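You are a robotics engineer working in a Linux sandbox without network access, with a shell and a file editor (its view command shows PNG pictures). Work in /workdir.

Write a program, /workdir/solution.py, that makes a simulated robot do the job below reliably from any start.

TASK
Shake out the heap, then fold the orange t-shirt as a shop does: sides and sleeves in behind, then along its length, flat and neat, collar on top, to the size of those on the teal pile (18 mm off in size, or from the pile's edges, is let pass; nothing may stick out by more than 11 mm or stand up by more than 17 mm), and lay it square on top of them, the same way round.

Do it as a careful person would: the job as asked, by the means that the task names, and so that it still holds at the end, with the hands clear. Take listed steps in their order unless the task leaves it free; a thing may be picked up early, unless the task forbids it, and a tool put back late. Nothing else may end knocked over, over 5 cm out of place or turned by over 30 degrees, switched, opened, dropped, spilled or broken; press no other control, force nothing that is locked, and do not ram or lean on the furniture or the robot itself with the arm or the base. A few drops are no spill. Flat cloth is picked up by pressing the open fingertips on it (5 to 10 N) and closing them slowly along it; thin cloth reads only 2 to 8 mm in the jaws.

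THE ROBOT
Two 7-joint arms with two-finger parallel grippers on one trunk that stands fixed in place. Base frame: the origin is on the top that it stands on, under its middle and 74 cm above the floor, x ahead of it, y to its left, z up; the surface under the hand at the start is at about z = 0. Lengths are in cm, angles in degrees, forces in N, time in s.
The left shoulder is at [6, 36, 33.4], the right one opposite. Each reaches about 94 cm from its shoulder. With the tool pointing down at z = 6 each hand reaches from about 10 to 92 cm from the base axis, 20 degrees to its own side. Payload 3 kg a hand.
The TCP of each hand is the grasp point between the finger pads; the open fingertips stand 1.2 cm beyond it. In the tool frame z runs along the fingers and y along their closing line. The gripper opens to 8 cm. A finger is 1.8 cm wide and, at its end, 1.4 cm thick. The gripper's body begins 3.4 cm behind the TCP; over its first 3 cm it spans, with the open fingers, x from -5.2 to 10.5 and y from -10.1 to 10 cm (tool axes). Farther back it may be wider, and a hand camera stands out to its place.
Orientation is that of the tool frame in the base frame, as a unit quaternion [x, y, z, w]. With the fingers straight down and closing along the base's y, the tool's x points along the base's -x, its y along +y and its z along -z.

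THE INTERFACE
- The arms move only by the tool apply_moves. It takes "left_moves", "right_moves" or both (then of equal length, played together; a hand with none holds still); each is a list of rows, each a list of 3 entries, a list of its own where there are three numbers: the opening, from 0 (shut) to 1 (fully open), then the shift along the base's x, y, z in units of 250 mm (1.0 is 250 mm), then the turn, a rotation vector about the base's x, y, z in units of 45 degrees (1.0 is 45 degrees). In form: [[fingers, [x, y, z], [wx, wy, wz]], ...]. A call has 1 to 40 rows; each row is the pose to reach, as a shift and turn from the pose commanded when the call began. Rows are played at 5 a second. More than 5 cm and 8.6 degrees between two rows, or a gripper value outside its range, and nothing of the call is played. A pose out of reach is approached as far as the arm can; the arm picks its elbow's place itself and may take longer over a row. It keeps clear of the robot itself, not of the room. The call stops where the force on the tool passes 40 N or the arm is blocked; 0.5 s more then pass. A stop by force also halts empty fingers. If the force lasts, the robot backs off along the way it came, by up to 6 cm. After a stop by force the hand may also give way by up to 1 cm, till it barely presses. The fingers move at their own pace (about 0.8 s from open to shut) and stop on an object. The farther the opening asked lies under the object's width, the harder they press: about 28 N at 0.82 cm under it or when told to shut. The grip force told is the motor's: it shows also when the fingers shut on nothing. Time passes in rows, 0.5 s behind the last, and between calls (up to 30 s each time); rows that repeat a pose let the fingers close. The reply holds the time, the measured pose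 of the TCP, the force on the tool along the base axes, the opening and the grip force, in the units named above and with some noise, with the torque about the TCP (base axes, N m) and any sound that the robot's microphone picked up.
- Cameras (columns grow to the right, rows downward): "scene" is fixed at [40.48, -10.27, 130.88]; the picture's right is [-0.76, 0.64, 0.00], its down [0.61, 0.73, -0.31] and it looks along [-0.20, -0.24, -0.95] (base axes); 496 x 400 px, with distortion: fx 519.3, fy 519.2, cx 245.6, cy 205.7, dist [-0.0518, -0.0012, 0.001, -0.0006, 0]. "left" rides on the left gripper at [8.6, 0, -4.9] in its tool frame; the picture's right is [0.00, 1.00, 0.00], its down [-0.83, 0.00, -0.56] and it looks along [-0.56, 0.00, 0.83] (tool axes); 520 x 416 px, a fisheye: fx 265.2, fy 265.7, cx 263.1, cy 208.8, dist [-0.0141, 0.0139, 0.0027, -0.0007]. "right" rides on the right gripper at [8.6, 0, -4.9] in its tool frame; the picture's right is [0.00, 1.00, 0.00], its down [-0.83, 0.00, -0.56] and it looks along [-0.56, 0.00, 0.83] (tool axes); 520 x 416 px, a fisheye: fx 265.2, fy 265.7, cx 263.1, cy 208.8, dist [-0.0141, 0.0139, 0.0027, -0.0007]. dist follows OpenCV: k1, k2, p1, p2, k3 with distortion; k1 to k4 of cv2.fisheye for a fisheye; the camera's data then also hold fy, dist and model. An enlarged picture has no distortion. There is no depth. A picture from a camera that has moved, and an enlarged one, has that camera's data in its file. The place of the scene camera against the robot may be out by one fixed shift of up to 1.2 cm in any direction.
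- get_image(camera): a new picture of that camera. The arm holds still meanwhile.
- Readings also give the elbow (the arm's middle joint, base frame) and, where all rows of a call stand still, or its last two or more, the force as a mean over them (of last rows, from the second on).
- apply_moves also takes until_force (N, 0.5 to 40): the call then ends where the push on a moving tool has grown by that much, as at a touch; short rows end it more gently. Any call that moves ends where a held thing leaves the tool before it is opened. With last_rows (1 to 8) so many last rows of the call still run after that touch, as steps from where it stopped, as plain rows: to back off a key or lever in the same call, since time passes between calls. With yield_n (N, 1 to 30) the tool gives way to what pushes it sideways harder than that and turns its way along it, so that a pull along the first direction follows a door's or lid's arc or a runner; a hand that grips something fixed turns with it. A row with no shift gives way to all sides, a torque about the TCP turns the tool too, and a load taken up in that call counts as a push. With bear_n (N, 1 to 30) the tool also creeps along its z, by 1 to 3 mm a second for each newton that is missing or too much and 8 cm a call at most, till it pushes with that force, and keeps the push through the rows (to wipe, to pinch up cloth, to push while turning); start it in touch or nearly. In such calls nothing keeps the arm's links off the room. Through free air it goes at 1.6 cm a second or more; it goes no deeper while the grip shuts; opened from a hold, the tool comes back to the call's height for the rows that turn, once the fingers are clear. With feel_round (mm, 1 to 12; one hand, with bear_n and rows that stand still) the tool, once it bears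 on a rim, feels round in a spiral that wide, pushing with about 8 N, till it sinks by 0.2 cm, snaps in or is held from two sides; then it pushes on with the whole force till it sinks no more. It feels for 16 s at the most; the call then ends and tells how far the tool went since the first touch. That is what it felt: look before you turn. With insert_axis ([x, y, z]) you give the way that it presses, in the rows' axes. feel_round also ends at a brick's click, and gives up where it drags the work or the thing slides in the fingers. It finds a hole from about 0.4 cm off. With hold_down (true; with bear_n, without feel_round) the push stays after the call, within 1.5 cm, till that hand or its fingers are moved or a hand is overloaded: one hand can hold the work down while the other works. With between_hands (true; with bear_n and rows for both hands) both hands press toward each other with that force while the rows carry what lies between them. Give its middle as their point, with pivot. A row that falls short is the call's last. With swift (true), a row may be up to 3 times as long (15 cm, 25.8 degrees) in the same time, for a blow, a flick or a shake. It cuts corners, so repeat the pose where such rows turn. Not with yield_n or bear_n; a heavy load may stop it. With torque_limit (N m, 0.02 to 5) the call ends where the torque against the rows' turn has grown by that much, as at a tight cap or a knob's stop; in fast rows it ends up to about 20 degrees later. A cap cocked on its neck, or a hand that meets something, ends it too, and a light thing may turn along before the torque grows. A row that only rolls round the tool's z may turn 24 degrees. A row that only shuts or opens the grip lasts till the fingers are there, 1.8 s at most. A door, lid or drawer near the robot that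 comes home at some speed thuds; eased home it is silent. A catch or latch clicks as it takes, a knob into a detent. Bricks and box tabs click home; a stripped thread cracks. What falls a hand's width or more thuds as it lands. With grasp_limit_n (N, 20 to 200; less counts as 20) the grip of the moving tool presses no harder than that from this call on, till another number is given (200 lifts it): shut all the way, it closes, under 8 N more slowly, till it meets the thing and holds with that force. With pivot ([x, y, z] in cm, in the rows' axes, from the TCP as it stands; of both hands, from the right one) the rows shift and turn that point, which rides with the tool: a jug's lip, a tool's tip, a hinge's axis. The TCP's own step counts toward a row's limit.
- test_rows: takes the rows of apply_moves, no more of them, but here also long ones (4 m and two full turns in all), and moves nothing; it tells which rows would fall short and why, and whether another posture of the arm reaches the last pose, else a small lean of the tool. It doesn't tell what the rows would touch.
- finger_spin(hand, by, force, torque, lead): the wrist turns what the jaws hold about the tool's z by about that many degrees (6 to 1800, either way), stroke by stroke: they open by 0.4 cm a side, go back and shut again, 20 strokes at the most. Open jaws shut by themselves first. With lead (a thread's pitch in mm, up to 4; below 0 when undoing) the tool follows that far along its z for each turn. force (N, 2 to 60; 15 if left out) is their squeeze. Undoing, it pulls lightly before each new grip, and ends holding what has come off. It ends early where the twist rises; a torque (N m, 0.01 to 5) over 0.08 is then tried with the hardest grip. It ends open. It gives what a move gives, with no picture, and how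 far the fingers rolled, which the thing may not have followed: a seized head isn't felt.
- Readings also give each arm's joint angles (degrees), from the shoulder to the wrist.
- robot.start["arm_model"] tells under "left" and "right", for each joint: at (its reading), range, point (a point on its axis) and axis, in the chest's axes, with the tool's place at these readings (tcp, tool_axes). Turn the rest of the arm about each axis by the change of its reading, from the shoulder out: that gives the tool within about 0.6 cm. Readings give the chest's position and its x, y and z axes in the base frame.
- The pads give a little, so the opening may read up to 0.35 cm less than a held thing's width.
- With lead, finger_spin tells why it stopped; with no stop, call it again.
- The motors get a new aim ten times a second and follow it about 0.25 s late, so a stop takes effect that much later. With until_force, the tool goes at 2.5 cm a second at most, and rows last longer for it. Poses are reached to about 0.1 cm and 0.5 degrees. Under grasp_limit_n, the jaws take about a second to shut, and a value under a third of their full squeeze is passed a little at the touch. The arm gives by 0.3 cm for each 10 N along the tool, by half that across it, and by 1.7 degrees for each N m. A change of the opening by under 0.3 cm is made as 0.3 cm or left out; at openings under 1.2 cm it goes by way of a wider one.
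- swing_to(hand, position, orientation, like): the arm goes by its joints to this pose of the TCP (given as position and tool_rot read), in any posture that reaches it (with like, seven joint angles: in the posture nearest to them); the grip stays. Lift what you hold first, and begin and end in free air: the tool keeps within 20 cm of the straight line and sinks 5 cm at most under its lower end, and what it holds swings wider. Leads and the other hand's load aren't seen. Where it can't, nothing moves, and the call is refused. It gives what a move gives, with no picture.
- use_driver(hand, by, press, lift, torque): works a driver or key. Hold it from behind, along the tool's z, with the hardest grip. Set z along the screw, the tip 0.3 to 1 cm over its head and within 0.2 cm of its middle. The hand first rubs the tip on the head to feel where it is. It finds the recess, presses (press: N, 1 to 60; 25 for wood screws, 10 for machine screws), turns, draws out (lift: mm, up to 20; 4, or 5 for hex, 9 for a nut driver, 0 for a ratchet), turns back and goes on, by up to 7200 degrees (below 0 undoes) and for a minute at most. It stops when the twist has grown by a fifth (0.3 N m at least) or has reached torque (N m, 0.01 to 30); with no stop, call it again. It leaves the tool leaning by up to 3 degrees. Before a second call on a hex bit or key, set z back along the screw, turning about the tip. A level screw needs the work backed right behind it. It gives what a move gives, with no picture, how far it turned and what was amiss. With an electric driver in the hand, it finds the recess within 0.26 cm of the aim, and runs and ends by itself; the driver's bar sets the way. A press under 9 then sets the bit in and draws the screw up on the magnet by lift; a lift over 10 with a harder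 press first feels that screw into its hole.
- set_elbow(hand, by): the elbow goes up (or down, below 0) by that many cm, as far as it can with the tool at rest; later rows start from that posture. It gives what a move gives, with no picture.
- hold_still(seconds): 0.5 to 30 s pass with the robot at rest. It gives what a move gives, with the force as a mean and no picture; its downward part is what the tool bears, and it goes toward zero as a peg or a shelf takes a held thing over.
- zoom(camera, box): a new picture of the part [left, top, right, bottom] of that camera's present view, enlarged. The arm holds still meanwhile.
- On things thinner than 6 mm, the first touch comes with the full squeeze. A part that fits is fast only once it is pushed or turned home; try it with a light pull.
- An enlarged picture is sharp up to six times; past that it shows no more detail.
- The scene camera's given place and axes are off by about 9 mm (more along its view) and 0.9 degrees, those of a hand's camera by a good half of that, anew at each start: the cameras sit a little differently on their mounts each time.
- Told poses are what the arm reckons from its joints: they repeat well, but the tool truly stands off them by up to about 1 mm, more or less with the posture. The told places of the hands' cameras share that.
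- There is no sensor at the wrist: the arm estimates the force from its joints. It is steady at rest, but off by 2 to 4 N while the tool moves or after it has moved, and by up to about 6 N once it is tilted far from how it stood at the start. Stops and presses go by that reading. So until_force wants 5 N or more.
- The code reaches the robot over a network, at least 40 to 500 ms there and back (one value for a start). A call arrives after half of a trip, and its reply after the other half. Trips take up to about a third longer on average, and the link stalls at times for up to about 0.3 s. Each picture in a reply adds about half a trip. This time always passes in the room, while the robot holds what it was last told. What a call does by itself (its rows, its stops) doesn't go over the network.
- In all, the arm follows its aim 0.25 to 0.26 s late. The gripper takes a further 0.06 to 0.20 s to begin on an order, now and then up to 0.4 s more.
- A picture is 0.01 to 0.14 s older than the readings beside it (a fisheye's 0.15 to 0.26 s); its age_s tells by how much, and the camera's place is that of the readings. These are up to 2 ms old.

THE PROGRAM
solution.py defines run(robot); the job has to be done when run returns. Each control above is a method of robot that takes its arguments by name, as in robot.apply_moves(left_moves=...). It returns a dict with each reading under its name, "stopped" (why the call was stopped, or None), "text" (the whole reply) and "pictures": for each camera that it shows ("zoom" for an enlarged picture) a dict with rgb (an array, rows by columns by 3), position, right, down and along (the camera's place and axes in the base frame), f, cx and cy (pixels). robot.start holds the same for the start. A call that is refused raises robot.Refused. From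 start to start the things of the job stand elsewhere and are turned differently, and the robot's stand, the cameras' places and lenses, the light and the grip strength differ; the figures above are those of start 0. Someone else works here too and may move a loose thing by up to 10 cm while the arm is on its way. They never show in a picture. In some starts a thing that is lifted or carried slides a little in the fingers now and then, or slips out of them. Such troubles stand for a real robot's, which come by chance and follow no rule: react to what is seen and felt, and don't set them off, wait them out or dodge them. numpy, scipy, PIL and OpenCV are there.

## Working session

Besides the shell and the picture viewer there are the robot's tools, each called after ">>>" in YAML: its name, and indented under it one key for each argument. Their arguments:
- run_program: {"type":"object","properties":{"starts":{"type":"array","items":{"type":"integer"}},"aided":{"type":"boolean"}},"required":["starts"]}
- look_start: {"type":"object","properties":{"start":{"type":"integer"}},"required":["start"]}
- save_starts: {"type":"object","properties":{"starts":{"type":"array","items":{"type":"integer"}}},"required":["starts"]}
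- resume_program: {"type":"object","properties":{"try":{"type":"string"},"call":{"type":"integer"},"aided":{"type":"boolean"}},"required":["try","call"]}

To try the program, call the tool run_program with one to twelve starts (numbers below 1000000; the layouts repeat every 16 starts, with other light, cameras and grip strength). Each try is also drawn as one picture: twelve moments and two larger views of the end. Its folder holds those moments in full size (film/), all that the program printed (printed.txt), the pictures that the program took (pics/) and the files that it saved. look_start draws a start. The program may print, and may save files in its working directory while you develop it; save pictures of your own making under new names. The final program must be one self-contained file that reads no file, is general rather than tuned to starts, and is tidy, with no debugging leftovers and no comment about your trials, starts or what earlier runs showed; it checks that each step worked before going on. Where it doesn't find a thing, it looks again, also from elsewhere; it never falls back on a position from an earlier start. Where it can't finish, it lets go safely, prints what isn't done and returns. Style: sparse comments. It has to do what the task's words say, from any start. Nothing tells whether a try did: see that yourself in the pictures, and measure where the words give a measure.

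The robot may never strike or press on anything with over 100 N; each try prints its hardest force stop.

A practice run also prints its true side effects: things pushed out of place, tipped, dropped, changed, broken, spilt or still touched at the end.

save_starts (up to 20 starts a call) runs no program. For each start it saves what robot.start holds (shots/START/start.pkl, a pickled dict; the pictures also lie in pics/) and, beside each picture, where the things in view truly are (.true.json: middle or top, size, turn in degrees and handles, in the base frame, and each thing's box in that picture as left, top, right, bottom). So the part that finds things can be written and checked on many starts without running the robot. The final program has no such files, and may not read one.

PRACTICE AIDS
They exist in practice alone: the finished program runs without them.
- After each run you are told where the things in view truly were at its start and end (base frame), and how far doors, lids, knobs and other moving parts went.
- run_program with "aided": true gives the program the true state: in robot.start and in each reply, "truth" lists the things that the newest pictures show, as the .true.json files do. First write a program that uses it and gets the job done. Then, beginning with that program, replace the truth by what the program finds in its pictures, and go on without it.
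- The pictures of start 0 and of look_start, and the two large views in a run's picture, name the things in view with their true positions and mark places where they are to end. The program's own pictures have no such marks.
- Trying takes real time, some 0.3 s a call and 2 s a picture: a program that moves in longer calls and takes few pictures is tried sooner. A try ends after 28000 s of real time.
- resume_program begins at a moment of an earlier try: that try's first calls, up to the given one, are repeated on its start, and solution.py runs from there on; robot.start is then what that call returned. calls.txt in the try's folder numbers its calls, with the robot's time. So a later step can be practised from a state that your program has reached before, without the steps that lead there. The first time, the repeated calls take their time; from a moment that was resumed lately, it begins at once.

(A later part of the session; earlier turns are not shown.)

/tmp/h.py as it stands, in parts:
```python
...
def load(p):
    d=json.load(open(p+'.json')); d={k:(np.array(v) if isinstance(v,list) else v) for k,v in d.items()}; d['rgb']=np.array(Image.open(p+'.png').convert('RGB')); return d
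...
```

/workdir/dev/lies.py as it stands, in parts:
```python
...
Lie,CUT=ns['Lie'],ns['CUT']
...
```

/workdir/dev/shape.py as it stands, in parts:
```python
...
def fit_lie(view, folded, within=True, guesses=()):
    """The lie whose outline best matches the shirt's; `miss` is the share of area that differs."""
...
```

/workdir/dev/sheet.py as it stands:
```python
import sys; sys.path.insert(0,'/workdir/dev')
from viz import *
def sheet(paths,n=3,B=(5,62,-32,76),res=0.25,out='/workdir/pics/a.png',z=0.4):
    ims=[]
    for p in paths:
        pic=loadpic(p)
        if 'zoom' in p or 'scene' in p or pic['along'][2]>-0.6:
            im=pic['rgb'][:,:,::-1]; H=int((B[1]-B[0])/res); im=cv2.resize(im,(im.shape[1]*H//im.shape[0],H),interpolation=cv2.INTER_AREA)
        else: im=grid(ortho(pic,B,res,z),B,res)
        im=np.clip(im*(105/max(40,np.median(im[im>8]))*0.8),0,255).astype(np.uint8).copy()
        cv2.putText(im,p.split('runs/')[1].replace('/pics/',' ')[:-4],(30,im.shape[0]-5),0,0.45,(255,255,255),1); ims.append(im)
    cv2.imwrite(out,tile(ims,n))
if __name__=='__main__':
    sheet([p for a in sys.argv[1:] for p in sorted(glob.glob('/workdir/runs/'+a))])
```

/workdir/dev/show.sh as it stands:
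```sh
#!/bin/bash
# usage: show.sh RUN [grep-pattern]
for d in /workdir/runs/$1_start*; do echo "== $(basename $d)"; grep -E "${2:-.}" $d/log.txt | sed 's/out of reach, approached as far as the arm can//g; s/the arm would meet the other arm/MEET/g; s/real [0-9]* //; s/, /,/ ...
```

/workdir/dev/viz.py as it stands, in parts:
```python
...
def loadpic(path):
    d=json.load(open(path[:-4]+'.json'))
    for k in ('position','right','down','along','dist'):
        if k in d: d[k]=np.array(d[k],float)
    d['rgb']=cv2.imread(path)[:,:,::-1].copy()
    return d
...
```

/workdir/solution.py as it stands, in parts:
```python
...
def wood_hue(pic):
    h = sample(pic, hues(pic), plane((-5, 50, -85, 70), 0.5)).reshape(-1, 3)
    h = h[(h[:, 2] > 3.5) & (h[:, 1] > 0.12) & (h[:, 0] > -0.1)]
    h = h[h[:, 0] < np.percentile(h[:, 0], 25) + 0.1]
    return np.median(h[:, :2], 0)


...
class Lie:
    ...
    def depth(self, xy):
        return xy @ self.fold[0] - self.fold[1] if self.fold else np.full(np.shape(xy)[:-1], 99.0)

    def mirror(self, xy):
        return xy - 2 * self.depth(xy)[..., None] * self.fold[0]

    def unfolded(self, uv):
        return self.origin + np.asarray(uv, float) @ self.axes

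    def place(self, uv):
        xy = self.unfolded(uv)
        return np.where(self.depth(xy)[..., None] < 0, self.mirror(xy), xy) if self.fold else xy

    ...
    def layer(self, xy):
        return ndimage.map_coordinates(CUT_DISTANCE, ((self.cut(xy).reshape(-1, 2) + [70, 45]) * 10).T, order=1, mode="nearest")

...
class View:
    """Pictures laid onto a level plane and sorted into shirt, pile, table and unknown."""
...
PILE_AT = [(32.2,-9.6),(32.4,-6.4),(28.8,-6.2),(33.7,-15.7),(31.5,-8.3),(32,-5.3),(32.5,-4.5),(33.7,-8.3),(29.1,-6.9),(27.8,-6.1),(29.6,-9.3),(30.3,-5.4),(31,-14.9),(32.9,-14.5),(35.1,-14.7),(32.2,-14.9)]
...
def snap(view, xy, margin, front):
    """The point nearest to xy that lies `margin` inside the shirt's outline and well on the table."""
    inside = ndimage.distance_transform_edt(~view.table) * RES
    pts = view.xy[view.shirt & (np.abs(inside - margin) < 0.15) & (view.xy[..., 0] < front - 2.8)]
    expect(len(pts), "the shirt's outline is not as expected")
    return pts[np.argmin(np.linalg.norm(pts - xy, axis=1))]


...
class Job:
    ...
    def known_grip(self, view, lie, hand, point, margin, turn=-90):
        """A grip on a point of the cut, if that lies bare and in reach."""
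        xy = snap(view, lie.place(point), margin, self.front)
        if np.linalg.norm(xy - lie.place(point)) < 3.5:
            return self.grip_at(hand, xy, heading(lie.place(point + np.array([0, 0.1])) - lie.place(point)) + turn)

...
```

View /workdir/pics/a.png

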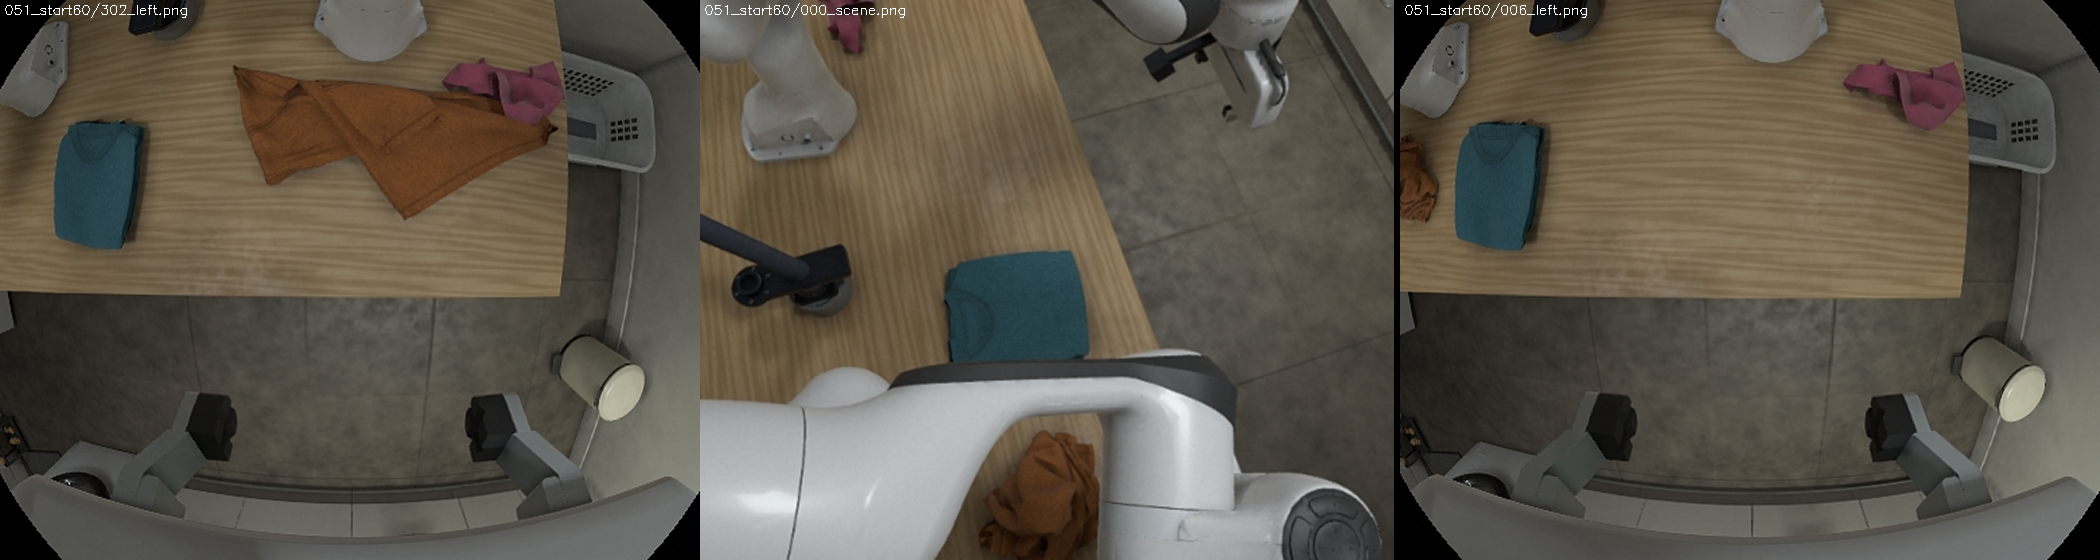

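```bash
cd /workdir; python dev/lies.py 6 051_start55 051_start56 051_start58 051_start60 051_start61 051_start64 051_start73 045_start43 045_start51 036_start1 036_start3 043_start37; cp /tmp/w/items.pkl /tmp/w/items_all.pkl; cat > dev/replay.py <<'E'
import sys,os,glob,json,pickle,time; sys.path.insert(0,'/workdir/dev'); os.chdir('/tmp/w')
import numpy as np, cv2, types
from viz import loadpic
ns={}; exec(open('/workdir/solution.py').read(),ns); S=types.SimpleNamespace(**ns)
def job_for(run):
    j=object.__new__(S.Job); j.front=52.2; j.missed=[]; j.let_go=[]
    k=int(run.split('start')[1])%16; c=np.array(S.PILE_AT[k]); j.pile=c+np.array([[a,b] for a in range(-11,12,2) for b in range(-11,12,2)]); j.pile_left=c[1]+11
    return j
def view_for(run,k):
    pic=loadpic('/workdir/runs/%s/pics/%03d_left.png'%(run,k)); return S.View([(pic,S.wood_hue(pic))]),pic
items=pickle.load(open('/tmp/w/items_all.pkl','rb'))
if __name__=='__main__':
  for run,q,k in items:
    j=job_for(run); view,pic=view_for(run,k); lie=S.Lie(q)
    o=[]
    for s in (-1,1):
        a,b=np.array([11.5*s,4.1]),np.array([16*s,46.8])
        sa=S.snap(view,lie.place(a),1.3,52.2); sb=S.snap(view,lie.place(b),1.3,52.2)
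        o.append('s%+d a(%d,%d) lay %.1f dep %.1f snap %.1f ok %d | b(%d,%d) lay %.1f dep %.1f snap %.1f ok %d'%(s,*lie.place(a),lie.layer(lie.mirror(lie.unfolded(a)))[0],lie.depth(lie.unfolded(a)),np.linalg.norm(sa-lie.place(a)),bool(j.known_grip(view,lie,'right',a,1.3)),*lie.place(b),lie.layer(lie.mirror(lie.unfolded(b)))[0],lie.depth(lie.unfolded(b)),np.linalg.norm(sb-lie.place(b)),bool(j.known_grip(view,lie,'left',b,1.3,170))))
    print(run[:3],run[-2:],k,[round(v) for v in q[:3]],'  ||  '.join(o))
E
python dev/replay.py
```

```text
051 55 50 [9, 31, 190] s-1 a(26,45) lay -1.4 dep 10.7 snap 1.8 ok 0 | b(47,40) lay 16.0 dep -32.0 snap 0.2 ok 1  ||  s+1 a(30,22) lay -11.9 dep 15.4 snap 10.2 ok 0 | b(40,9) lay 11.8 dep -25.4 snap 5.1 ok 0
051 55 75 [39, 31, 339] s-1 a(16,26) lay 16.7 dep 20.3 snap 1.4 ok 1 | b(55,7) lay 30.9 dep 37.5 snap 8.0 ok 0  ||  s+1 a(24,45) lay -3.3 dep -1.6 snap 1.7 ok 1 | b(66,37) lay 12.6 dep 7.0 snap 18.8 ok 0
051 56 168 [20, 11, 132] s-1 a(41,3) lay 3.3 dep 24.6 snap 3.0 ok 0 | b(26,37) lay 5.8 dep -5.3 snap 0.1 ok 0  ||  s+1 a(23,-11) lay 1.3 dep 9.9 snap 15.9 ok 0 | b(43,9) lay -1.8 dep -25.8 snap 1.0 ok 1
051 56 197 [22, 35, 136] s-1 a(43,29) lay 10.2 dep 27.7 snap 0.0 ok 1 | b(16,62) lay -0.6 dep 0.0 snap 6.3 ok 0  ||  s+1 a(27,13) lay 5.4 dep 11.7 snap 0.3 ok 1 | b(38,39) lay -5.6 dep -22.1 snap 4.1 ok 0
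051 56 231 [16, 37, 127] s-1 a(36,28) lay 4.2 dep 21.6 snap 0.1 ok 1 | b(20,64) lay 3.5 dep -2.8 snap 0.4 ok 1  ||  s+1 a(18,14) lay -3.4 dep 4.1 snap 1.7 ok 1 | b(42,42) lay -1.3 dep -27.1 snap 3.0 ok 1
051 56 251 [39, 39, 115] s-1 a(57,26) lay -3.0 dep 4.2 snap 8.5 ok 0 | b(20,20) lay -0.8 dep -25.9 snap 0.7 ok 0  ||  s+1 a(36,16) lay 6.2 dep 22.2 snap 1.8 ok 1 | b(13,51) lay 0.6 dep -0.8 snap 2.4 ok 0
051 56 283 [11, 34, 118] s-1 a(30,22) lay -3.9 dep 14.6 snap 1.2 ok 1 | b(20,62) lay 4.4 dep -2.9 snap 2.6 ok 1  ||  s+1 a(20,11) lay 2.2 dep -5.3 snap 0.9 ok 0 | b(47,44) lay 10.7 dep -30.6 snap 1.0 ok 1
051 58 220 [17, 39, 97] s-1 a(31,20) lay -1.5 dep 15.9 snap 1.2 ok 1 | b(30,63) lay 3.5 dep 14.2 snap 3.1 ok 1  ||  s+1 a(21,17) lay -1.1 dep -6.9 snap 0.4 ok 1 | b(33,58) lay 1.8 dep -17.5 snap 0.6 ok 1
051 58 242 [38, 28, 104] s-1 a(54,11) lay 13.2 dep 15.9 snap 5.1 ok 0 | b(30,21) lay -8.4 dep -18.8 snap 9.4 ok 0  ||  s+1 a(31,6) lay 14.3 dep 31.4 snap 0.1 ok 0 | b(17,46) lay 3.4 dep 2.7 snap 6.4 ok 0
051 58 272 [17, 35, 124] s-1 a(37,25) lay 6.8 dep 22.6 snap 0.9 ok 1 | b(18,63) lay -0.1 dep -0.4 snap 6.9 ok 0  ||  s+1 a(18,12) lay -3.1 dep 4.5 snap 1.7 ok 1 | b(41,41) lay -0.9 dep -25.5 snap 1.0 ok 1
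051 58 303 [21, 32, 125] s-1 a(42,22) lay 13.5 dep 26.7 snap 0.7 ok 1 | b(21,60) lay 4.0 dep 3.7 snap 5.0 ok 0  ||  s+1 a(23,9) lay -0.3 dep 8.6 snap 0.6 ok 1 | b(37,39) lay 0.1 dep -21.4 snap 1.9 ok 1
051 58 327 [42, 19, 90] s-1 a(53,0) lay 3.3 dep 23.4 snap 5.3 ok 0 | b(61,5) lay -2.6 dep -18.7 snap 15.0 ok 0  ||  s+1 a(30,0) lay -1.1 dep 21.2 snap 1.6 ok 0 | b(30,-1) lay -0.7 dep -21.7 snap 2.2 ok 0
051 58 360 [19, 38, 52] s-1 a(16,15) lay 0.3 dep 4.1 snap 0.5 ok 1 | b(46,46) lay 9.6 dep 29.1 snap 1.5 ok 1  ||  s+1 a(29,25) lay -1.4 dep -15.9 snap 0.5 ok 1 | b(20,66) lay 1.6 dep 1.3 snap 1.7 ok 1
051 60 234 [14, 36, 113] s-1 a(31,22) lay -0.1 dep 16.7 snap 0.5 ok 1 | b(20,62) lay 0.9 dep -0.9 snap 3.6 ok 0  ||  s+1 a(16,12) lay -0.5 dep -3.2 snap 0.6 ok 1 | b(46,43) lay 8.6 dep -28.5 snap 0.6 ok 1
051 60 253 [15, 35, 267] s-1 a(27,53) lay -1.3 dep -11.5 snap 0.9 ok 0 | b(29,10) lay -0.6 dep -16.0 snap 5.1 ok 0  ||  s+1 a(27,53) lay -1.3 dep 11.5 snap 0.9 ok 0 | b(29,10) lay -0.6 dep 16.0 snap 5.2 ok 0
051 60 284 [12, 31, 120] s-1 a(32,19) lay -0.4 dep 17.0 snap 0.2 ok 1 | b(19,58) lay 3.5 dep -2.5 snap 1.3 ok 1  ||  s+1 a(16,7) lay -0.3 dep -2.2 snap 1.1 ok 1 | b(45,39) lay 6.7 dep -29.3 snap 1.6 ok 1
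051 60 302 [16, 38, 267] s-1 a(28,57) lay -1.3 dep -11.5 snap 0.1 ok 0 | b(30,14) lay -0.7 dep -16.0 snap 4.3 ok 0  ||  s+1 a(28,57) lay -1.3 dep 11.5 snap 0.1 ok 0 | b(30,14) lay -0.7 dep 16.0 snap 4.3 ok 0
051 60 332 [13, 30, 116] s-1 a(31,17) lay -0.3 dep 16.8 snap 0.5 ok 1 | b(21,57) lay 2.3 dep -1.8 snap 1.6 ok 1  ||  s+1 a(16,6) lay -0.3 dep -2.8 snap 1.1 ok 1 | b(46,37) lay 7.8 dep -29.0 snap 1.8 ok 1
051 60 350 [17, 32, 264] s-1 a(30,50) lay -1.3 dep -11.5 snap 1.7 ok 0 | b(30,7) lay -0.7 dep -16.0 snap 5.2 ok 0  ||  s+1 a(30,50) lay -1.3 dep 11.5 snap 1.7 ok 0 | b(30,7) lay -0.7 dep 16.0 snap 5.2 ok 0
051 60 382 [12, 37, 111] s-1 a(29,23) lay -2.5 dep 15.2 snap 1.7 ok 1 | b(20,64) lay 0.8 dep -0.8 snap 4.1 ok 0  ||  s+1 a(18,13) lay 1.7 dep -5.1 snap 0.8 ok 1 | b(46,45) lay 11.1 dep -29.0 snap 1.8 ok 1
051 61 86 [13, 33, 119] s-1 a(32,21) lay 1.1 dep 18.2 snap 1.1 ok 1 | b(20,60) lay 3.3 dep -2.4 snap 3.0 ok 1  ||  s+1 a(13,10) lay -1.0 dep -0.7 snap 2.2 ok 1 | b(44,39) lay 4.6 dep -28.7 snap 1.3 ok 1
051 61 105 [13, 31, 205] s-1 a(26,49) lay -0.8 dep 9.0 snap 0.5 ok 0 | b(51,44) lay 17.0 dep -33.2 snap 3.4 ok 1  ||  s+1 a(36,28) lay -13.6 dep 15.6 snap 13.6 ok 0 | b(46,13) lay 10.5 dep -24.1 snap 2.9 ok 1
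051 61 138 [11, 32, 113] s-1 a(29,18) lay -3.3 dep 14.8 snap 2.4 ok 1 | b(18,59) lay 0.9 dep -0.8 snap 3.6 ok 0  ||  s+1 a(18,8) lay 2.1 dep -5.6 snap 0.8 ok 1 | b(45,42) lay 11.7 dep -29.2 snap 1.4 ok 1
051 64 160 [34, 40, 262] s-1 a(24,61) lay 1.2 dep 12.1 snap 0.4 ok 0 | b(14,19) lay 8.0 dep 20.4 snap 1.9 ok 0  ||  s+1 a(26,59) lay -3.6 dep -10.8 snap 2.5 ok 0 | b(23,16) lay 1.5 dep -11.4 snap 1.8 ok 1
051 64 193 [15, 37, 94] s-1 a(27,17) lay -3.7 dep 14.0 snap 0.1 ok 1 | b(29,60) lay 3.2 dep 11.1 snap 3.3 ok 1  ||  s+1 a(22,14) lay -0.9 dep -8.7 snap 0.6 ok 1 | b(38,54) lay 7.4 dep -20.4 snap 4.0 ok 0
051 64 224 [13, 35, 234] s-1 a(20,56) lay -0.4 dep -2.9 snap 0.5 ok 0 | b(42,19) lay 8.3 dep -28.4 snap 1.0 ok 1  ||  s+1 a(33,43) lay 0.3 dep 16.9 snap 2.4 ok 1 | b(13,6) lay 0.7 dep -0.7 snap 5.7 ok 0
051 64 296 [25, 34, 134] s-1 a(47,27) lay 8.7 dep 27.5 snap 2.1 ok 1 | b(41,50) lay 4.4 dep -11.6 snap 3.4 ok 1  ||  s+1 a(30,11) lay 7.6 dep 20.1 snap 1.0 ok 1 | b(36,19) lay -4.4 dep -21.8 snap 3.6 ok 0
051 64 328 [24, 38, 131] s-1 a(45,31) lay 12.3 dep 30.7 snap 0.0 ok 1 | b(20,66) lay 1.3 dep 1.2 snap 0.7 ok 1  ||  s+1 a(27,15) lay 12.4 dep 15.7 snap 0.1 ok 1 | b(35,39) lay -8.3 dep -19.6 snap 6.8 ok 0
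051 73 171 [14, 35, 261] s-1 a(29,54) lay 1.1 dep -11.7 snap 0.6 ok 0 | b(36,12) lay 8.2 dep -20.6 snap 1.6 ok 1  ||  s+1 a(28,52) lay -3.7 dep 11.2 snap 3.0 ok 0 | b(26,9) lay 1.7 dep 11.2 snap 1.8 ok 1
051 73 207 [15, 40, 227] s-1 a(20,62) lay -3.0 dep 3.3 snap 1.7 ok 0 | b(42,30) lay -0.8 dep -27.5 snap 1.8 ok 1  ||  s+1 a(36,46) lay 3.7 dep 21.0 snap 1.1 ok 0 | b(16,11) lay 3.7 dep -2.8 snap 0.3 ok 1
051 73 238 [13, 32, 132] s-1 a(34,25) lay 2.8 dep 21.8 snap 1.9 ok 1 | b(18,59) lay 5.9 dep -4.6 snap 3.1 ok 1  ||  s+1 a(17,10) lay -4.3 dep 5.2 snap 1.4 ok 0 | b(40,36) lay 0.8 dep -27.7 snap 2.1 ok 1
051 73 271 [24, 34, 219] s-1 a(32,55) lay 10.3 dep 14.4 snap 0.6 ok 0 | b(35,29) lay -6.7 dep -19.9 snap 5.5 ok 0  ||  s+1 a(46,37) lay 12.9 dep 30.1 snap 0.5 ok 1 | b(16,6) lay 2.2 dep 1.9 snap 1.7 ok 0
045 43 47 [35, 34, 0] s-1 a(15,22) lay 1.4 dep 2.7 snap 0.6 ok 1 | b(58,18) lay 6.0 dep 3.4 snap 10.2 ok 0  ||  s+1 a(15,45) lay 18.1 dep 25.6 snap 0.1 ok 0 | b(57,50) lay 36.6 dep 35.2 snap 8.8 ok 0
045 43 84 [14, 38, 93] s-1 a(26,19) lay -1.2 dep 11.7 snap 0.2 ok 1 | b(29,62) lay -0.6 dep 16.0 snap 3.5 ok 1  ||  s+1 a(26,19) lay -1.3 dep -11.3 snap 0.1 ok 1 | b(29,62) lay -0.7 dep -16.0 snap 3.4 ok 1
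045 51 212 [40, 32, 72] s-1 a(44,9) lay 1.3 dep 9.8 snap 4.7 ok 0 | b(20,4) lay 9.9 dep -30.7 snap 3.7 ok 0  ||  s+1 a(23,16) lay -7.9 dep 19.6 snap 5.6 ok 0 | b(8,33) lay 5.0 dep -17.1 snap 12.7 ok 0
045 51 242 [14, 30, 113] s-1 a(32,16) lay 0.8 dep 17.1 snap 1.4 ok 1 | b(20,57) lay -0.5 dep 0.2 snap 0.6 ok 1  ||  s+1 a(17,6) lay -0.6 dep -3.0 snap 1.3 ok 1 | b(45,39) lay 8.6 dep -27.7 snap 2.7 ok 1
045 51 258 [34, 35, 106] s-1 a(28,13) lay -1.3 dep -11.5 snap 0.1 ok 1 | b(12,52) lay -0.6 dep -16.0 snap 6.1 ok 0  ||  s+1 a(28,13) lay -1.3 dep 11.5 snap 0.1 ok 1 | b(12,52) lay -0.6 dep 16.0 snap 6.1 ok 0
036 t1 41 [15, 34, 82] s-1 a(23,13) lay -1.3 dep 11.5 snap 2.8 ok 1 | b(33,54) lay -0.7 dep 16.0 snap 5.7 ok 0  ||  s+1 a(23,13) lay -1.3 dep -11.5 snap 2.8 ok 1 | b(33,54) lay -0.7 dep -16.0 snap 5.7 ok 0
036 t1 80 [24, 35, 142] s-1 a(46,32) lay 9.2 dep 29.8 snap 0.1 ok 1 | b(17,61) lay 0.8 dep -1.2 snap 4.6 ok 0  ||  s+1 a(32,13) lay 12.4 dep 15.8 snap 0.1 ok 1 | b(37,36) lay -10.0 dep -20.8 snap 8.7 ok 0
036 t1 111 [12, 32, 136] s-1 a(33,26) lay 0.4 dep 20.1 snap 0.2 ok 1 | b(18,60) lay 8.2 dep -6.3 snap 2.7 ok 1  ||  s+1 a(17,10) lay -3.6 dep 3.5 snap 2.0 ok 0 | b(42,38) lay 4.1 dep -29.4 snap 1.1 ok 1
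036 t3 50 [11, 30, 190] s-1 a(28,44) lay -0.5 dep 9.6 snap 0.2 ok 1 | b(50,34) lay 16.2 dep -32.7 snap 1.3 ok 1  ||  s+1 a(32,21) lay -12.6 dep 16.0 snap 10.3 ok 0 | b(38,4) lay 9.6 dep -23.6 snap 5.8 ok 0
036 t3 88 [20, 31, 131] s-1 a(42,24) lay 6.8 dep 25.8 snap 0.4 ok 1 | b(22,58) lay 2.6 dep -2.4 snap 0.7 ok 1  ||  s+1 a(24,8) lay 2.1 dep 10.1 snap 0.1 ok 1 | b(41,33) lay -5.3 dep -24.2 snap 3.0 ok 1
043 37 91 [29, 37, 88] s-1 a(39,16) lay 12.0 dep 22.2 snap 0.7 ok 1 | b(45,59) lay 26.8 dep 29.9 snap 2.2 ok 1  ||  s+1 a(17,17) lay -1.9 dep -0.7 snap 0.1 ok 1 | b(17,60) lay -0.4 dep -2.0 snap 4.2 ok 0
```

```bash
cd /workdir; for s in 61 60 56 58; do echo == $s; grep -A2 -B6 SHORT runs/051_start$s/log.txt | cut -c1-250 | sed -n '1,200p' | grep -v truth | tail -22; done; cat dev/kin.py | head -60
```

```text
== 61
length 52.6
tail [37.7, 28.6] [38.0, 26.8]
pinch 0.55 7 real 640 sim 58.0 L [38.1, 26.8, 1.7] 0.42 [1.2, 1.9, 6.0] R [38.0, 6.0, 28.6] 0.28 [-0.1, -0.1, -0.2] 
span 42.6
SHORT real 724 sim 64.5 L [48.9, 55.6, 44.8] 0.42 [1.6, 1.2, 0.0] R [49.0, 11.0, 45.0] 0.06 [-1.6, 0.4, 0.9] stopped in row 4 (right hand): the held thing left the tool; the comma
    text stopped in row 4 (right hand): the held thing left the tool; the commanded pose is now the measured one
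    joints [34.9, -27.0, -49.0, 118.3, -20.3, 80.8, -97.5] [22.7, 15.8, 29.7, 82.6, -8.2, 83.4, -37.9]
--
stacked real 5076 sim 492.3 L [32.0, -5.8, 7.0] 0.64 [1.9, 2.4, 0.7] R [26.3, -20.3, 6.9] 0.64 [-0.3, -1.0, 3.6] 
    joints [9.9, 28.2, 40.4, 137.1, 60.8, 26.2, -36.0] [-10.9, -4.5, 54.6, 173.0, 62.0, 20.3, -176.2]
END usual [11.8, 10.2, 11.3, 11.3] most [12.0, 11.0, 11.9, 12.2] h50 7.13 max 9.3 neck 1.0 t 505.4
pat [[20.8, -19.3], [24.7, -21.0], [29.2, -23.6], [33.3, -25.8], [36.9, -27.7], [36.0, -24.1], [41.7, -14.5], [43.6, -12.4], [43.4, -9.5], [39.6, -7.8], [35.5, -7.1], [30.0, -5.2]]
SHORT real 5161 sim 511.4 L [32.7, -14.5, 31.3] 2.6 [3.0, 1.3, -1.0] R [33.9, -56.0, 40.0] 2.83 [-0.6, -0.5, 0.0] 
    text left hand out of reach, approached as far as the arm can: row 7 (row 7: the arm would meet the other arm; short by 1.0 cm and 4.0 degrees)
    joints [-1.2, 74.4, 102.1, 96.7, -60.3, 107.9, 56.3] [-100.7, -62.8, 45.0, 141.7, 39.1, 91.8, -134.7]
== 60
up real 3584 sim 376.1 L [43.4, 21.3, 5.3] 0.69 [-0.7, -1.1, -1.2] R [29.5, 20.3, 3.8] 0.85 [0.8, -0.2, -0.5] 
over real 3781 sim 383.5 L [43.0, -9.5, 26.1] 0.69 [-2.0, -0.8, 0.0] R [40.7, -24.0, 26.0] 0.82 [0.0, 2.8, -1.3] 
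    joints [9.7, 7.8, 36.5, 127.8, 55.7, 37.3, -8.6] [82.7, -66.3, -68.7, 153.6, -49.8, 68.0, -117.3]
stacked real 3933 sim 390.6 L [27.8, -7.1, 7.0] 0.69 [-1.2, 1.6, 1.1] R [25.5, -21.4, 6.9] 0.82 [1.0, 1.8, 0.8] 
    joints [11.6, 28.4, 46.9, 139.1, 91.7, 16.4, -50.3] [-29.0, -11.2, 73.8, 173.4, 63.8, 28.0, -189.3]
SHORT real 4003 sim 394.8 L [34.8, -4.0, 19.0] 2.79 [-4.1, 0.4, 0.1] R [29.7, -23.9, 16.0] 2.83 [0.3, 1.2, -2.6] 
    text right hand out of reach, approached as far as the arm can: row 3 (row 3: the arm would meet the robot's body; short by 3.7 cm and 0.0 degrees)
    joints [1.1, 3.7, 45.8, 142.8, 69.9, 38.8, -24.7] [-43.9, -74.4, 75.8, 167.0, 73.2, 92.4, -202.9]
--
up real 9109 sim 1082.5 L [44.5, 21.8, 5.3] 0.68 [-2.1, 0.0, 0.0] R [30.2, 20.7, 3.8] 0.73 [0.6, 0.0, -0.6] 
over real 9174 sim 1089.8 L [43.1, -9.4, 26.0] 0.68 [-1.2, -0.2, 1.1] R [40.7, -24.2, 25.9] 0.72 [0.5, 2.1, -1.6] 
    joints [8.9, 8.0, 36.9, 127.7, 54.4, 37.8, -8.0] [82.2, -66.4, -68.7, 153.8, -49.9, 68.2, -117.5]
stacked real 9237 sim 1096.9 L [27.8, -7.0, 7.0] 0.68 [-1.4, 0.1, 1.3] R [25.4, -21.7, 6.9] 0.73 [0.4, 0.4, 3.2] 
    joints [10.8, 28.9, 47.9, 139.3, 88.9, 15.1, -47.8] [-31.0, -13.2, 76.3, 173.4, 66.6, 29.7, -191.3]
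SHORT real 9267 sim 1100.4 L [34.8, -3.9, 18.9] 2.77 [-0.3, -0.5, -0.4] R [29.8, -24.1, 16.0] 2.83 [0.3, 1.1, -0.1] 
    text right hand out of reach, approached as far as the arm can: row 3 (row 3: the arm would meet the robot's body; short by 3.7 cm and 0.0 degrees)
    joints [0.9, 3.7, 46.1, 142.6, 67.1, 38.4, -22.2] [-44.0, -73.3, 75.5, 167.1, 72.8, 91.4, -202.9]
== 56
hem [[46.2, 30.8], [27.1, 29.4]] [28.6, 26.2] [np.float64(98.3), np.float64(90.0)] 19.22
folded real 2124 sim 236.0 L [44.5, 26.8, 3.4] 0.34 [-0.3, -2.4, 1.1] R [29.3, 26.4, 3.4] 0.21 [1.2, 1.6, 0.3] 
    joints [-40.3, 28.5, 44.8, 145.5, -36.8, 31.2, -138.4] [72.7, 44.1, -2.3, 101.4, -18.0, 31.4, 82.5]
stroked real 2257 sim 248.3 L [41.7, 34.2, 6.9] 1.64 [-1.2, -0.7, 0.5] R [30.9, 33.2, 7.0] 1.61 [-0.1, 2.5, 0.6] 
    joints [-4.4, 10.9, 6.3, 149.9, 1.6, 39.3, -175.2] [77.6, 50.2, -5.9, 84.7, -21.9, 40.6, 86.4]
SHORT real 2260 sim 249.6 L [44.4, 34.1, 11.2] 1.64 [-0.9, -0.9, 0.5] R [30.5, 31.3, 11.4] 1.61 [-0.6, 1.3, -1.2] stopped in row 3 (left hand): the arm was blocked (arm near the other 
    text stops so far: 1 | stopped in row 3 (left hand): the arm was blocked (arm near the other arm); the commanded pose is now the measured one
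    joints [-4.7, 6.9, 6.6, 145.4, 1.8, 47.5, -175.2] [78.0, 41.9, -6.2, 92.5, -22.6, 40.4, 86.5]
put down real 2260 sim 249.6 L [44.4, 34.1, 11.2] 1.64 [-0.9, -0.9, 0.5] R [30.5, 31.3, 11.4] 1.61 [-0.6, 1.3, -1.2] stopped in row 3 (left hand): the arm was blocked (arm near the other 
    joints [-4.7, 6.9, 6.6, 145.4, 1.8, 47.5, -175.2] [78.0, 41.9, -6.2, 92.5, -22.6, 40.4, 86.5]
SHORT real 2264 sim 251.9 L [44.3, 34.1, 12.2] 4.05 [-1.8, -1.3, 2.0] R [30.5, 31.2, 12.4] 4.0 [0.7, 1.6, 0.1] stopped in row 2 (left hand): the arm was blocked (arm near the other 
    text stops so far: 2 | stopped in row 2 (left hand): the arm was blocked (arm near the other arm); the commanded pose is now the measured one
    joints [-4.7, 5.1, 6.7, 145.7, 2.2, 48.7, -174.8] [77.6, 40.8, -5.7, 92.7, -22.3, 41.4, 85.4]
== 58
hem [[45.7, 29.0], [25.6, 26.9]] [24.6, 23.9] [np.float64(96.0), np.float64(95.7)] 20.2
hem [[45.7, 28.4], [25.8, 26.9]] [25.5, 24.2] [np.float64(95.7), np.float64(92.5)] 20.02
folded real 2078 sim 226.0 L [43.1, 25.6, 3.4] 0.18 [-0.2, -0.5, 1.7] R [28.7, 23.8, 3.3] 0.37 [0.2, -2.3, 2.2] 
    joints [-39.1, 27.4, 45.1, 147.6, -36.3, 29.7, -136.9] [75.7, 40.9, -5.7, 108.2, -16.3, 27.5, 81.4]
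SHORT real 2124 sim 231.0 L [41.9, 30.7, 8.5] 1.59 [0.9, 0.2, 2.3] R [28.5, 30.4, 8.0] 1.55 [0.0, -0.2, 0.1] 
    text right hand out of reach, approached as far as the arm can: row 1 (row 1: the arm would meet the other arm; short by 1.4 cm and 3.0 degrees)
    joints [-42.8, 10.8, 47.6, 152.0, -8.9, 36.8, -162.9] [76.3, 43.7, -3.9, 93.8, -14.2, 38.8, 80.1]
--
tail [35.8, 32.9] [36.1, 31.2]
pinch 0.55 7 real 3494 sim 364.1 L [36.0, 31.4, 1.7] 0.48 [2.1, -1.5, 6.4] R [38.0, 6.0, 29.0] 0.22 [0.7, -0.4, 0.4] 
span 43.0
taut 53.0 1.9
shaken real 3666 sim 378.0 L [49.0, 64.0, 44.7] 0.44 [0.1, -3.3, 1.8] R [49.0, 11.0, 45.2] 0.22 [0.2, 1.5, 0.0] 
SHORT real 3761 sim 384.2 L [21.9, 63.8, 2.8] 0.44 [1.6, -0.7, 1.5] R [16.4, 11.0, 3.0] 0.07 [-0.8, 1.0, 2.6] stopped in row 27 (right hand): the held thing left the tool; the comm
    text stopped in row 27 (right hand): the held thing left the tool; the commanded pose is now the measured one
    joints [-31.6, 16.4, -14.3, 161.8, 58.1, 4.7, -193.2] [36.3, 32.4, 34.5, 135.5, -47.1, 24.4, 20.6]
import sys; sys.path.insert(0,'/workdir/dev')
import numpy as np, pickle
from base import *
S0=pickle.load(open('/workdir/shots/0/start.pkl','rb')); M=S0['arm_model']; CH=np.array([0,0,33.4])
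def fk(h,q):
    m=M[h]; R=Rot.identity(); t=np.zeros(3); pts=[]; ax=[]
    for i in range(7):
        p=R.apply(m['point'][i])+t; a=R.apply(m['axis'][i]); pts.append(p+CH); ax.append(a)
        d=Rot.from_rotvec(unit(a)*(q[i]-m['at'][i]),degrees=True)
        R=d*R; t=d.apply(t-p)+p
    return R.apply(m['tcp'])+t+CH, R*Rot.from_matrix(np.array(m['tool_axes']).T), np.array(pts), np.array(ax)
def swivel(h,q):
    _,_,P,_=fk(h,q); s,e,w=P[0],P[3],P[4]; d=unit(w-s); up=unit(np.array([0,0,1.])-d*d[2]); lf=np.cross(up,d)
    return np.degrees(np.arctan2((e-s)@lf,(e-s)@up))*SIDE[h]
def ik(h,pos,rot,sw,q0=None):
    lo,hi=np.array(M[h]['range']).T; best=None
    az=heading(np.array(pos[:2])-SHOULDER[h][:2])
    for q in ([q0] if q0 is not None else [[az*-SIDE[h]*0+a,b,c,120,0,60,-40] for a,b,c in((0,30,0),(60,30,-40),(-60,30,40),(40,-30,0),(-40,-30,0))]):
        def f(q):
            p,r,_,_=fk(h,q); return np.r_[p-pos,(r*rot.inv()).as_rotvec(degrees=True)*.5,(swivel(h,q)-sw)*.1]
        r=optimize.least_squares(f,np.clip(q,lo+1,hi-1),bounds=(lo,hi))
        c=r.cost+1e-7*np.sum(r.x[[0,2,4]]**2)
        if best is None or c<best[0]: best=(c,r.x)
    return best[1],best[0]
def caps(h,q):
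    p,r,P,A=fk(h,q); x,y,z=r.as_matrix().T; f=unit(P[4]-P[3]); k=PLATE[h]
    e5=P[4]-A[4]*np.sign(A[4]@f)*26; a5=A[4]*np.sign(A[4]@f)
    return {'col':(P[0]-[0,0,33],P[0],6.5),'sh':(P[0]-A[1]*6,P[0]+A[1]*6,6.5),'upper':(P[0],P[2],6),'elbow':(P[3]-A[3]*6,P[3]+A[3]*6,6),
            'fore':(P[3],e5+a5*5,6),'plate':(e5+a5*8+A[5]*k*5,P[4]+A[5]*k*9,4),'j6':(P[4]+A[5]*k*8,P[4]-A[5]*k*1,5),'w6':(P[4],P[6],5),'w7':(P[6]-z*4,p-z*10,4.6),
            'hand':(p-z*6.5-y*7.5,p-z*6.5+y*7.5,3.2),'cam':(p-z*6+x*8-y*2,p-z*6+x*8+y*2,2.8),'back':(p-z*6-x*2.5,p-z*10-x*2.5,2.7)}
PLATE={'left':-1,'right':1}
def segd(a,b):
    t=np.linspace(0,1,25)[:,None]; A=a[0]+(a[1]-a[0])*t; B=b[0]+(b[1]-b[0])*t
    return np.linalg.norm(A[:,None]-B[None],axis=2).min()-a[2]-b[2]
def clear(ql,qr,n=3):
    L,R=caps('left',ql),caps('right',qr)
    return sorted((round(float(segd(a,b)),1),i,j) for i,a in L.items() for j,b in R.items())[:n]
if __name__=='__main__':
    print(M['left']['range'],M['left']['axis'][0],M['right']['axis'][0])
    for tag,l,r in [('fail',[81.0,-48.4,-73.2,142.8,-51.5,66.5,-138.1],[70.6,28.4,1.4,89.7,-0.5,62.0,70.4]),
      ('fail',[51.7,13.9,2.3,139.1,-0.9,27.1,-4.2],[128.2,-39.6,-110.3,143.6,-64.8,41.5,-50.5]),
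      ('fail',[68.0,-23.9,-62.9,142.0,-24.5,57.0,-156.9],[38.6,34.0,42.5,91.5,-30.0,63.8,88.0]),
      ('fail',[81.2,-33.3,-78.8,146.2,-40.6,54.7,-145.6],[42.8,42.3,38.4,87.8,-34.6,60.2,90.5]),
      ('fail',[80.5,17.8,-30.3,144.1,37.0,19.8,-68.6],[-56.9,62.1,75.3,146.0,-83.5,54.8,-11.8]),
      ('ok',[55.1,24.6,-7.0,129.1,6.6,26.4,-58.9],[48.7,7.5,-19.6,160.8,11.2,12.5,-59.7]),
      ('ok',[56.8,-10.1,3.8,128.9,0.8,61.1,1.5],[58.9,-40.3,-30.2,149.9,-20.5,67.5,-78.3]),
      ('ok',[104.0,-21.4,-46.5,132.9,-17.4,63.0,-34.4],[52.2,-47.9,-13.0,158.0,-11.0,69.4,-30.6]),
      ('ok',[77.6,38.3,-29.6,111.4,37.8,37.5,-86.9],[-79.2,47.6,74.3,155.9,-82.0,40.6,-2.6]),
      ('ok',[75.9,14.2,-23.9,152.0,34.6,12.2,-49.7],[-50.2,64.2,74.7,141.6,-82.0,55.9,-25.3]),
      ('side',[123.6,-46.6,-137.3,116.5,-52.4,38.5,-68.5],[52.8,51.8,-13.4,87.6,15.9,42.5,-57.3]),
      ('hold',[32.9,-31.5,-12.5,98.4,-7.0,112.5,-70.6],[63.9,-47.6,-36.9,149.6,6.8,50.0,-61.5])]:
        for k1,k2 in((1,1),(1,-1),(-1,1),(-1,-1)):
          PLATE.update(left=k1,right=k2); print(k1,k2,tag,fk('left',l)[0].round(1),fk('right',r)[0].round(1),'sw',round(swivel('left',l)),round(swivel('right',r)),clear(l,r))
```

```bash
cd /workdir; dev/show.sh 051 'END|^pat |patted' 330; cat > /tmp/w/seed.py <<'E'
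import sys; sys.path.insert(0,'/workdir/dev')
from replay import *
for run,q,k in items:
    if (run[-2:],k) in (('55',50),('t3',50),('61',105),('73',171),('64',193),('43',84),('t1',41)):
        view,pic=view_for(run,k)
        y=view.xy[view.shirt][:,1].mean()
        for g in ([[x,y+d,a,1,0,-3,17-x] for x in (22,26) for d in(-3,2) for a in (125,135)],[[x,y+d,a,1,0,-3,17-x] for x in (12,) for d in(-3,2) for a in (110,120)],[[x,y+d,a,1,0,-3,17-x] for x in (12,18,24) for d in(-3,2) for a in (220,235,250)]):
            l=S.fit_lie(view,True,True,g); print(run,k,np.round(l.q,1),round(l.miss,3))
E
python /tmp/w/seed.py
```

```text
== 051_start55
== 051_start56
END usual [12.0,10.3,10.5,11.1] most [12.2,10.7,11.4,12.0] h50 7.19 max 10.32 neck 1.0 t 842.2
pat [[32.9,-15.1],[36.7,-13.4],[36.3,-10.7],[40.3,-11.5],[39.9,-8.8],[38.9,-6.4],[38.4,-3.8],[34.8,2.0],[32.2,3.4],[27.9,2.9],[27.1,-0.4],[22.6,-0.7]]
patted sim 865.4 L [22.6,-0.6,12.3] 2.59 [-1.4,-2.5,-0.2] R [34.0,-56.0,40.0] 2.8 [0.7,0.9,-0.7] 
END usual [12.4,10.7,10.5,11.2] most [12.5,11.0,11.5,11.8] h50 6.65 max 8.45 neck 1.0 t 872.5
pat [[37.0,-13.1],[40.6,-11.2],[40.1,-8.6]]
patted sim 880.5 L [40.1,-8.5,10.4] 2.51 [-1.6,0.6,-0.5] R [34.0,-56.1,40.0] 2.8 [0.9,2.3,1.2] 
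END usual [12.4,10.6,10.5,11.3] most [12.5,11.0,11.5,11.8] h50 6.69 max 8.27 neck 1.0 t 887.5
pat [[37.7,-13.1],[41.3,-11.2],[39.9,-9.1]]
patted sim 895.2 L [39.8,-9.0,10.1] 2.51 [-1.2,-1.9,-1.1] R [34.0,-56.1,40.0] 2.8 [1.1,1.6,0.7] 
END usual [12.4,10.6,10.5,11.4] most [12.5,11.0,11.6,11.8] h50 6.66 max 8.17 neck 1.0 t 902.3
== 051_start58
END usual [12.0,9.3,11.1,10.3] most [12.2,9.6,11.9,11.6] h50 7.27 max 8.53 neck 1.0 t 286.4
pat [[18.8,-15.5],[26.2,-17.1],[30.0,-18.3],[38.7,-9.5],[34.6,-8.7],[40.6,-7.3],[41.3,-4.9],[35.3,-6.1],[36.3,-2.7],[30.8,-7.5],[30.3,-1.5],[23.8,-0.3]]
patted sim 306.8 L [23.9,-0.3,10.5] 2.55 [1.5,0.0,0.2] R [34.0,-56.0,40.0] 2.77 [0.3,-1.3,0.0] 
END usual [12.1,9.8,11.2,10.4] most [12.7,10.2,11.8,11.5] h50 6.49 max 7.26 neck 1.0 t 314.8
END usual [11.7,10.2,11.6,11.2] most [11.9,10.4,12.6,11.4] h50 7.18 max 8.4 neck 1.0 t 902.6
pat [[21.9,-18.0],[26.0,-18.2],[30.3,-19.7],[34.7,-19.2],[39.2,-7.9],[40.9,-5.3],[34.4,-6.9],[36.8,-4.8],[33.2,-2.1],[29.4,-0.5],[28.7,-2.9],[24.1,0.0]]
patted sim 922.7 L [24.2,0.0,10.4] 2.52 [0.5,-0.5,0.3] R [34.0,-56.1,40.0] 2.77 [-1.8,-0.1,1.4] 
END usual [11.9,10.5,11.5,11.2] most [11.9,10.7,12.4,11.4] h50 6.58 max 7.4 neck 0.98 t 931.0
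== 051_start59
END usual [12.2,11.3,10.8,9.4] most [12.4,11.4,11.4,10.5] h50 6.84 max 8.24 neck 1.0 t 276.3
pat [[27.0,-15.4],[33.5,-12.3],[37.3,-10.6],[40.7,-8.2],[40.2,-5.6],[40.2,-2.7],[23.7,2.6]]
patted sim 289.1 L [23.6,2.6,10.3] 2.54 [0.7,1.1,0.4] R [34.0,-55.9,39.9] 2.81 [0.6,1.8,1.0] 
END usual [12.3,11.3,10.8,9.5] most [12.4,11.4,11.5,10.3] h50 6.5 max 7.27 neck 1.0 t 296.0
== 051_start60
== 051_start61
END usual [11.8,10.2,11.3,11.3] most [12.0,11.0,11.9,12.2] h50 7.13 max 9.3 neck 1.0 t 505.4
pat [[20.8,-19.3],[24.7,-21.0],[29.2,-23.6],[33.3,-25.8],[36.9,-27.7],[36.0,-24.1],[41.7,-14.5],[43.6,-12.4],[43.4,-9.5],[39.6,-7.8],[35.5,-7.1],[30.0,-5.2]]
== 051_start62
END usual [12.0,10.2,11.2,9.8] most [12.2,10.8,12.2,10.4] h50 6.93 max 8.58 neck 1.0 t 348.2
pat [[27.0,-22.4],[33.7,-22.1],[40.2,-22.6],[42.6,-10.9],[38.5,-11.1],[42.9,-5.8],[38.5,-8.5],[37.1,-5.8],[34.5,-10.9],[32.5,-5.6],[33.0,-8.2],[27.0,-5.1]]
patted sim 367.6 L [27.0,-5.1,10.5] 2.55 [0.8,0.0,-0.3] R [34.0,-56.1,40.0] 2.75 [1.6,-0.5,-0.9] 
END usual [12.2,10.6,11.2,10.0] most [12.2,11.2,12.2,10.6] h50 6.67 max 7.62 neck 1.0 t 374.6
== 051_start63
END usual [12.3,10.3,10.8,9.6] most [12.6,10.6,11.6,10.2] h50 7.17 max 8.36 neck 1.0 t 309.2
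pat [[28.7,-25.4],[34.5,-22.1],[38.1,-20.2],[43.9,-17.3],[36.7,-7.4],[36.2,-2.4],[33.8,-6.2],[32.3,-4.1],[29.2,-6.7],[26.6,-10.3],[24.4,-8.6],[20.8,-10.6]]
patted sim 328.6 L [20.8,-10.6,10.3] 2.58 [0.2,-0.9,-1.7] R [34.0,-56.1,40.0] 2.77 [-1.0,-0.5,0.3] 
END usual [12.5,10.6,10.7,9.8] most [12.6,10.9,11.4,10.1] h50 6.62 max 7.38 neck 0.96 t 337.1
== 051_start64
END usual [12.8,11.1,9.4,9.8] most [13.0,12.0,10.5,10.5] h50 8.19 max 9.63 neck 1.0 t 955.1
pat [[38.4,-17.0],[39.1,-14.6],[42.0,-12.9],[43.0,-10.5],[44.4,-7.9],[37.9,-7.7],[40.8,-6.0],[44.2,-3.1],[37.4,-1.4],[34.3,-3.1],[32.6,0.3],[29.0,2.2]]
patted sim 977.6 L [29.0,2.2,11.6] 2.54 [0.9,-0.1,-0.7] R [34.0,-56.0,40.0] 2.76 [-2.9,-2.3,1.4] 
END usual [12.9,11.2,9.0,10.1] most [13.0,11.5,10.1,10.7] h50 7.23 max 8.23 neck 1.0 t 986.6
pat [[35.5,-13.9],[39.6,-14.4],[41.0,-12.2],[39.6,-8.6],[43.9,-6.5],[39.8,-6.0],[43.7,-3.1],[39.4,-3.1],[35.8,-5.5],[35.0,-0.2],[32.2,-2.9],[31.0,0.3]]
patted sim 1006.7 L [30.9,0.3,10.2] 2.54 [-0.8,-1.2,-0.3] R [34.0,-56.0,40.0] 2.76 [-3.1,-1.0,0.8] 
END usual [13.0,11.5,9.2,10.0] most [13.1,11.6,10.3,10.6] h50 7.2 max 8.21 neck 1.0 t 1015.6
pat [[39.6,-17.5],[39.4,-14.6],[40.8,-12.5],[43.0,-6.5],[38.4,-7.2],[39.1,-4.8],[40.6,-2.6],[34.8,-0.2],[32.6,-4.1],[31.0,1.0],[29.3,-1.2]]
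patted sim 1034.7 L [29.2,-1.2,10.2] 2.54 [-0.9,-1.3,-0.3] R [34.0,-56.1,40.0] 2.76 [-3.6,-2.5,1.6] 
END usual [13.1,11.5,9.2,10.1] most [13.2,11.7,10.5,10.6] h50 7.01 max 8.05 neck 1.0 t 1043.7
== 051_start65
END usual [12.3,10.8,11.0,10.1] most [12.5,11.3,11.9,11.6] h50 6.84 max 8.16 neck 1.0 t 275.1
pat [[34.5,-14.4],[39.8,-12.7],[43.7,-11.2],[42.7,-8.8],[42.2,-6.2],[40.3,2.4],[38.1,4.4],[35.3,5.8],[31.7,3.9],[25.9,1.0],[21.8,-0.2]]
patted sim 292.2 L [21.8,-0.2,10.2] 2.57 [2.1,-1.5,-2.5] R [33.9,-56.1,40.0] 2.77 [0.9,-2.1,0.4] 
END usual [12.5,11.1,11.1,10.2] most [12.6,11.2,11.9,11.2] h50 6.43 max 7.3 neck 1.0 t 299.3
== 051_start66
END usual [12.0,10.4,10.7,10.7] most [12.2,11.1,11.9,11.9] h50 6.9 max 8.43 neck 1.0 t 389.7
pat [[21.9,-15.6],[29.4,-15.2],[33.7,-15.4],[37.8,-14.4],[38.3,-11.8],[39.5,-9.2],[36.6,0.9],[35.1,3.3],[31.1,2.8],[30.3,0.2],[27.0,2.6],[20.5,1.2]]
patted sim 409.6 L [20.5,1.2,10.4] 2.53 [-0.5,0.2,-1.7] R [34.0,-56.0,40.0] 2.85 [-1.0,-3.0,-0.8] 
END usual [12.2,10.8,10.7,10.9] most [12.3,11.1,11.8,11.6] h50 6.66 max 7.43 neck 1.0 t 418.4
== 051_start73
051_start55 50 [ 22.1  30.8 135.1   1.    0.   -2.4  -5.9] 0.073
051_start55 50 [ 22.1  30.8 135.1   1.    0.   -2.4  -5.9] 0.073
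051_start55 50 [ 10.5  30.9 191.2   1.   -0.   -1.6   5.7] 0.097
051_start61 105 [ 27.6  31.7 147.7   1.    0.    5.9  -6.7] 0.148
051_start61 105 [ 27.8  31.9 146.8   1.    0.   10.5  -7.2] 0.155
051_start61 105 [ 14.   29.5 206.5   1.   -0.   11.2   6.9] 0.128
051_start64 193 [15.8 36.6 94.   1.   0.  -6.1  0.6] 0.138
051_start64 193 [15.6 36.7 93.8  1.   0.  -5.8  0.8] 0.139
051_start64 193 [ 17.3  37.7 212.4   1.    0.   -5.4  -0.9] 0.17
051_start73 171 [ 11.9  35.2 119.9   1.   -0.    0.8   4. ] 0.081
051_start73 171 [ 11.9  35.2 119.3   1.   -0.    0.5   4. ] 0.08
051_start73 171 [ 14.3  35.  260.5   1.   -0.   -2.7   2.4] 0.079
045_start43 84 [ 16.6  37.5 104.6   1.   -0.   -0.2  -2. ] 0.286
045_start43 84 [14.5 38.6 92.7  1.  -0.   2.4 -0.1] 0.217
045_start43 84 [ 11.6  37.3 232.7   1.    0.    0.4   1.8] 0.271
036_start1 41 [14.8 34.2 83.2  1.   0.  -6.8  0. ] 0.333
036_start1 41 [ 12.4  36.  133.7   1.   -0.   -0.9   0.3] 0.366
036_start1 41 [ 14.   34.8 267.5   1.    0.   -2.5   0. ] 0.352
036_start3 50 [ 2.220e+01  2.800e+01  1.256e+02  1.000e+00  1.000e-01 -5.800e+00
 -5.300e+00] 0.094
036_start3 50 [ 2.230e+01  2.790e+01  1.257e+02  1.000e+00  1.000e-01 -5.900e+00
 -5.300e+00] 0.094
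036_start3 50 [ 11.7  28.5 193.8   1.   -0.   -4.9   5.4] 0.149
```

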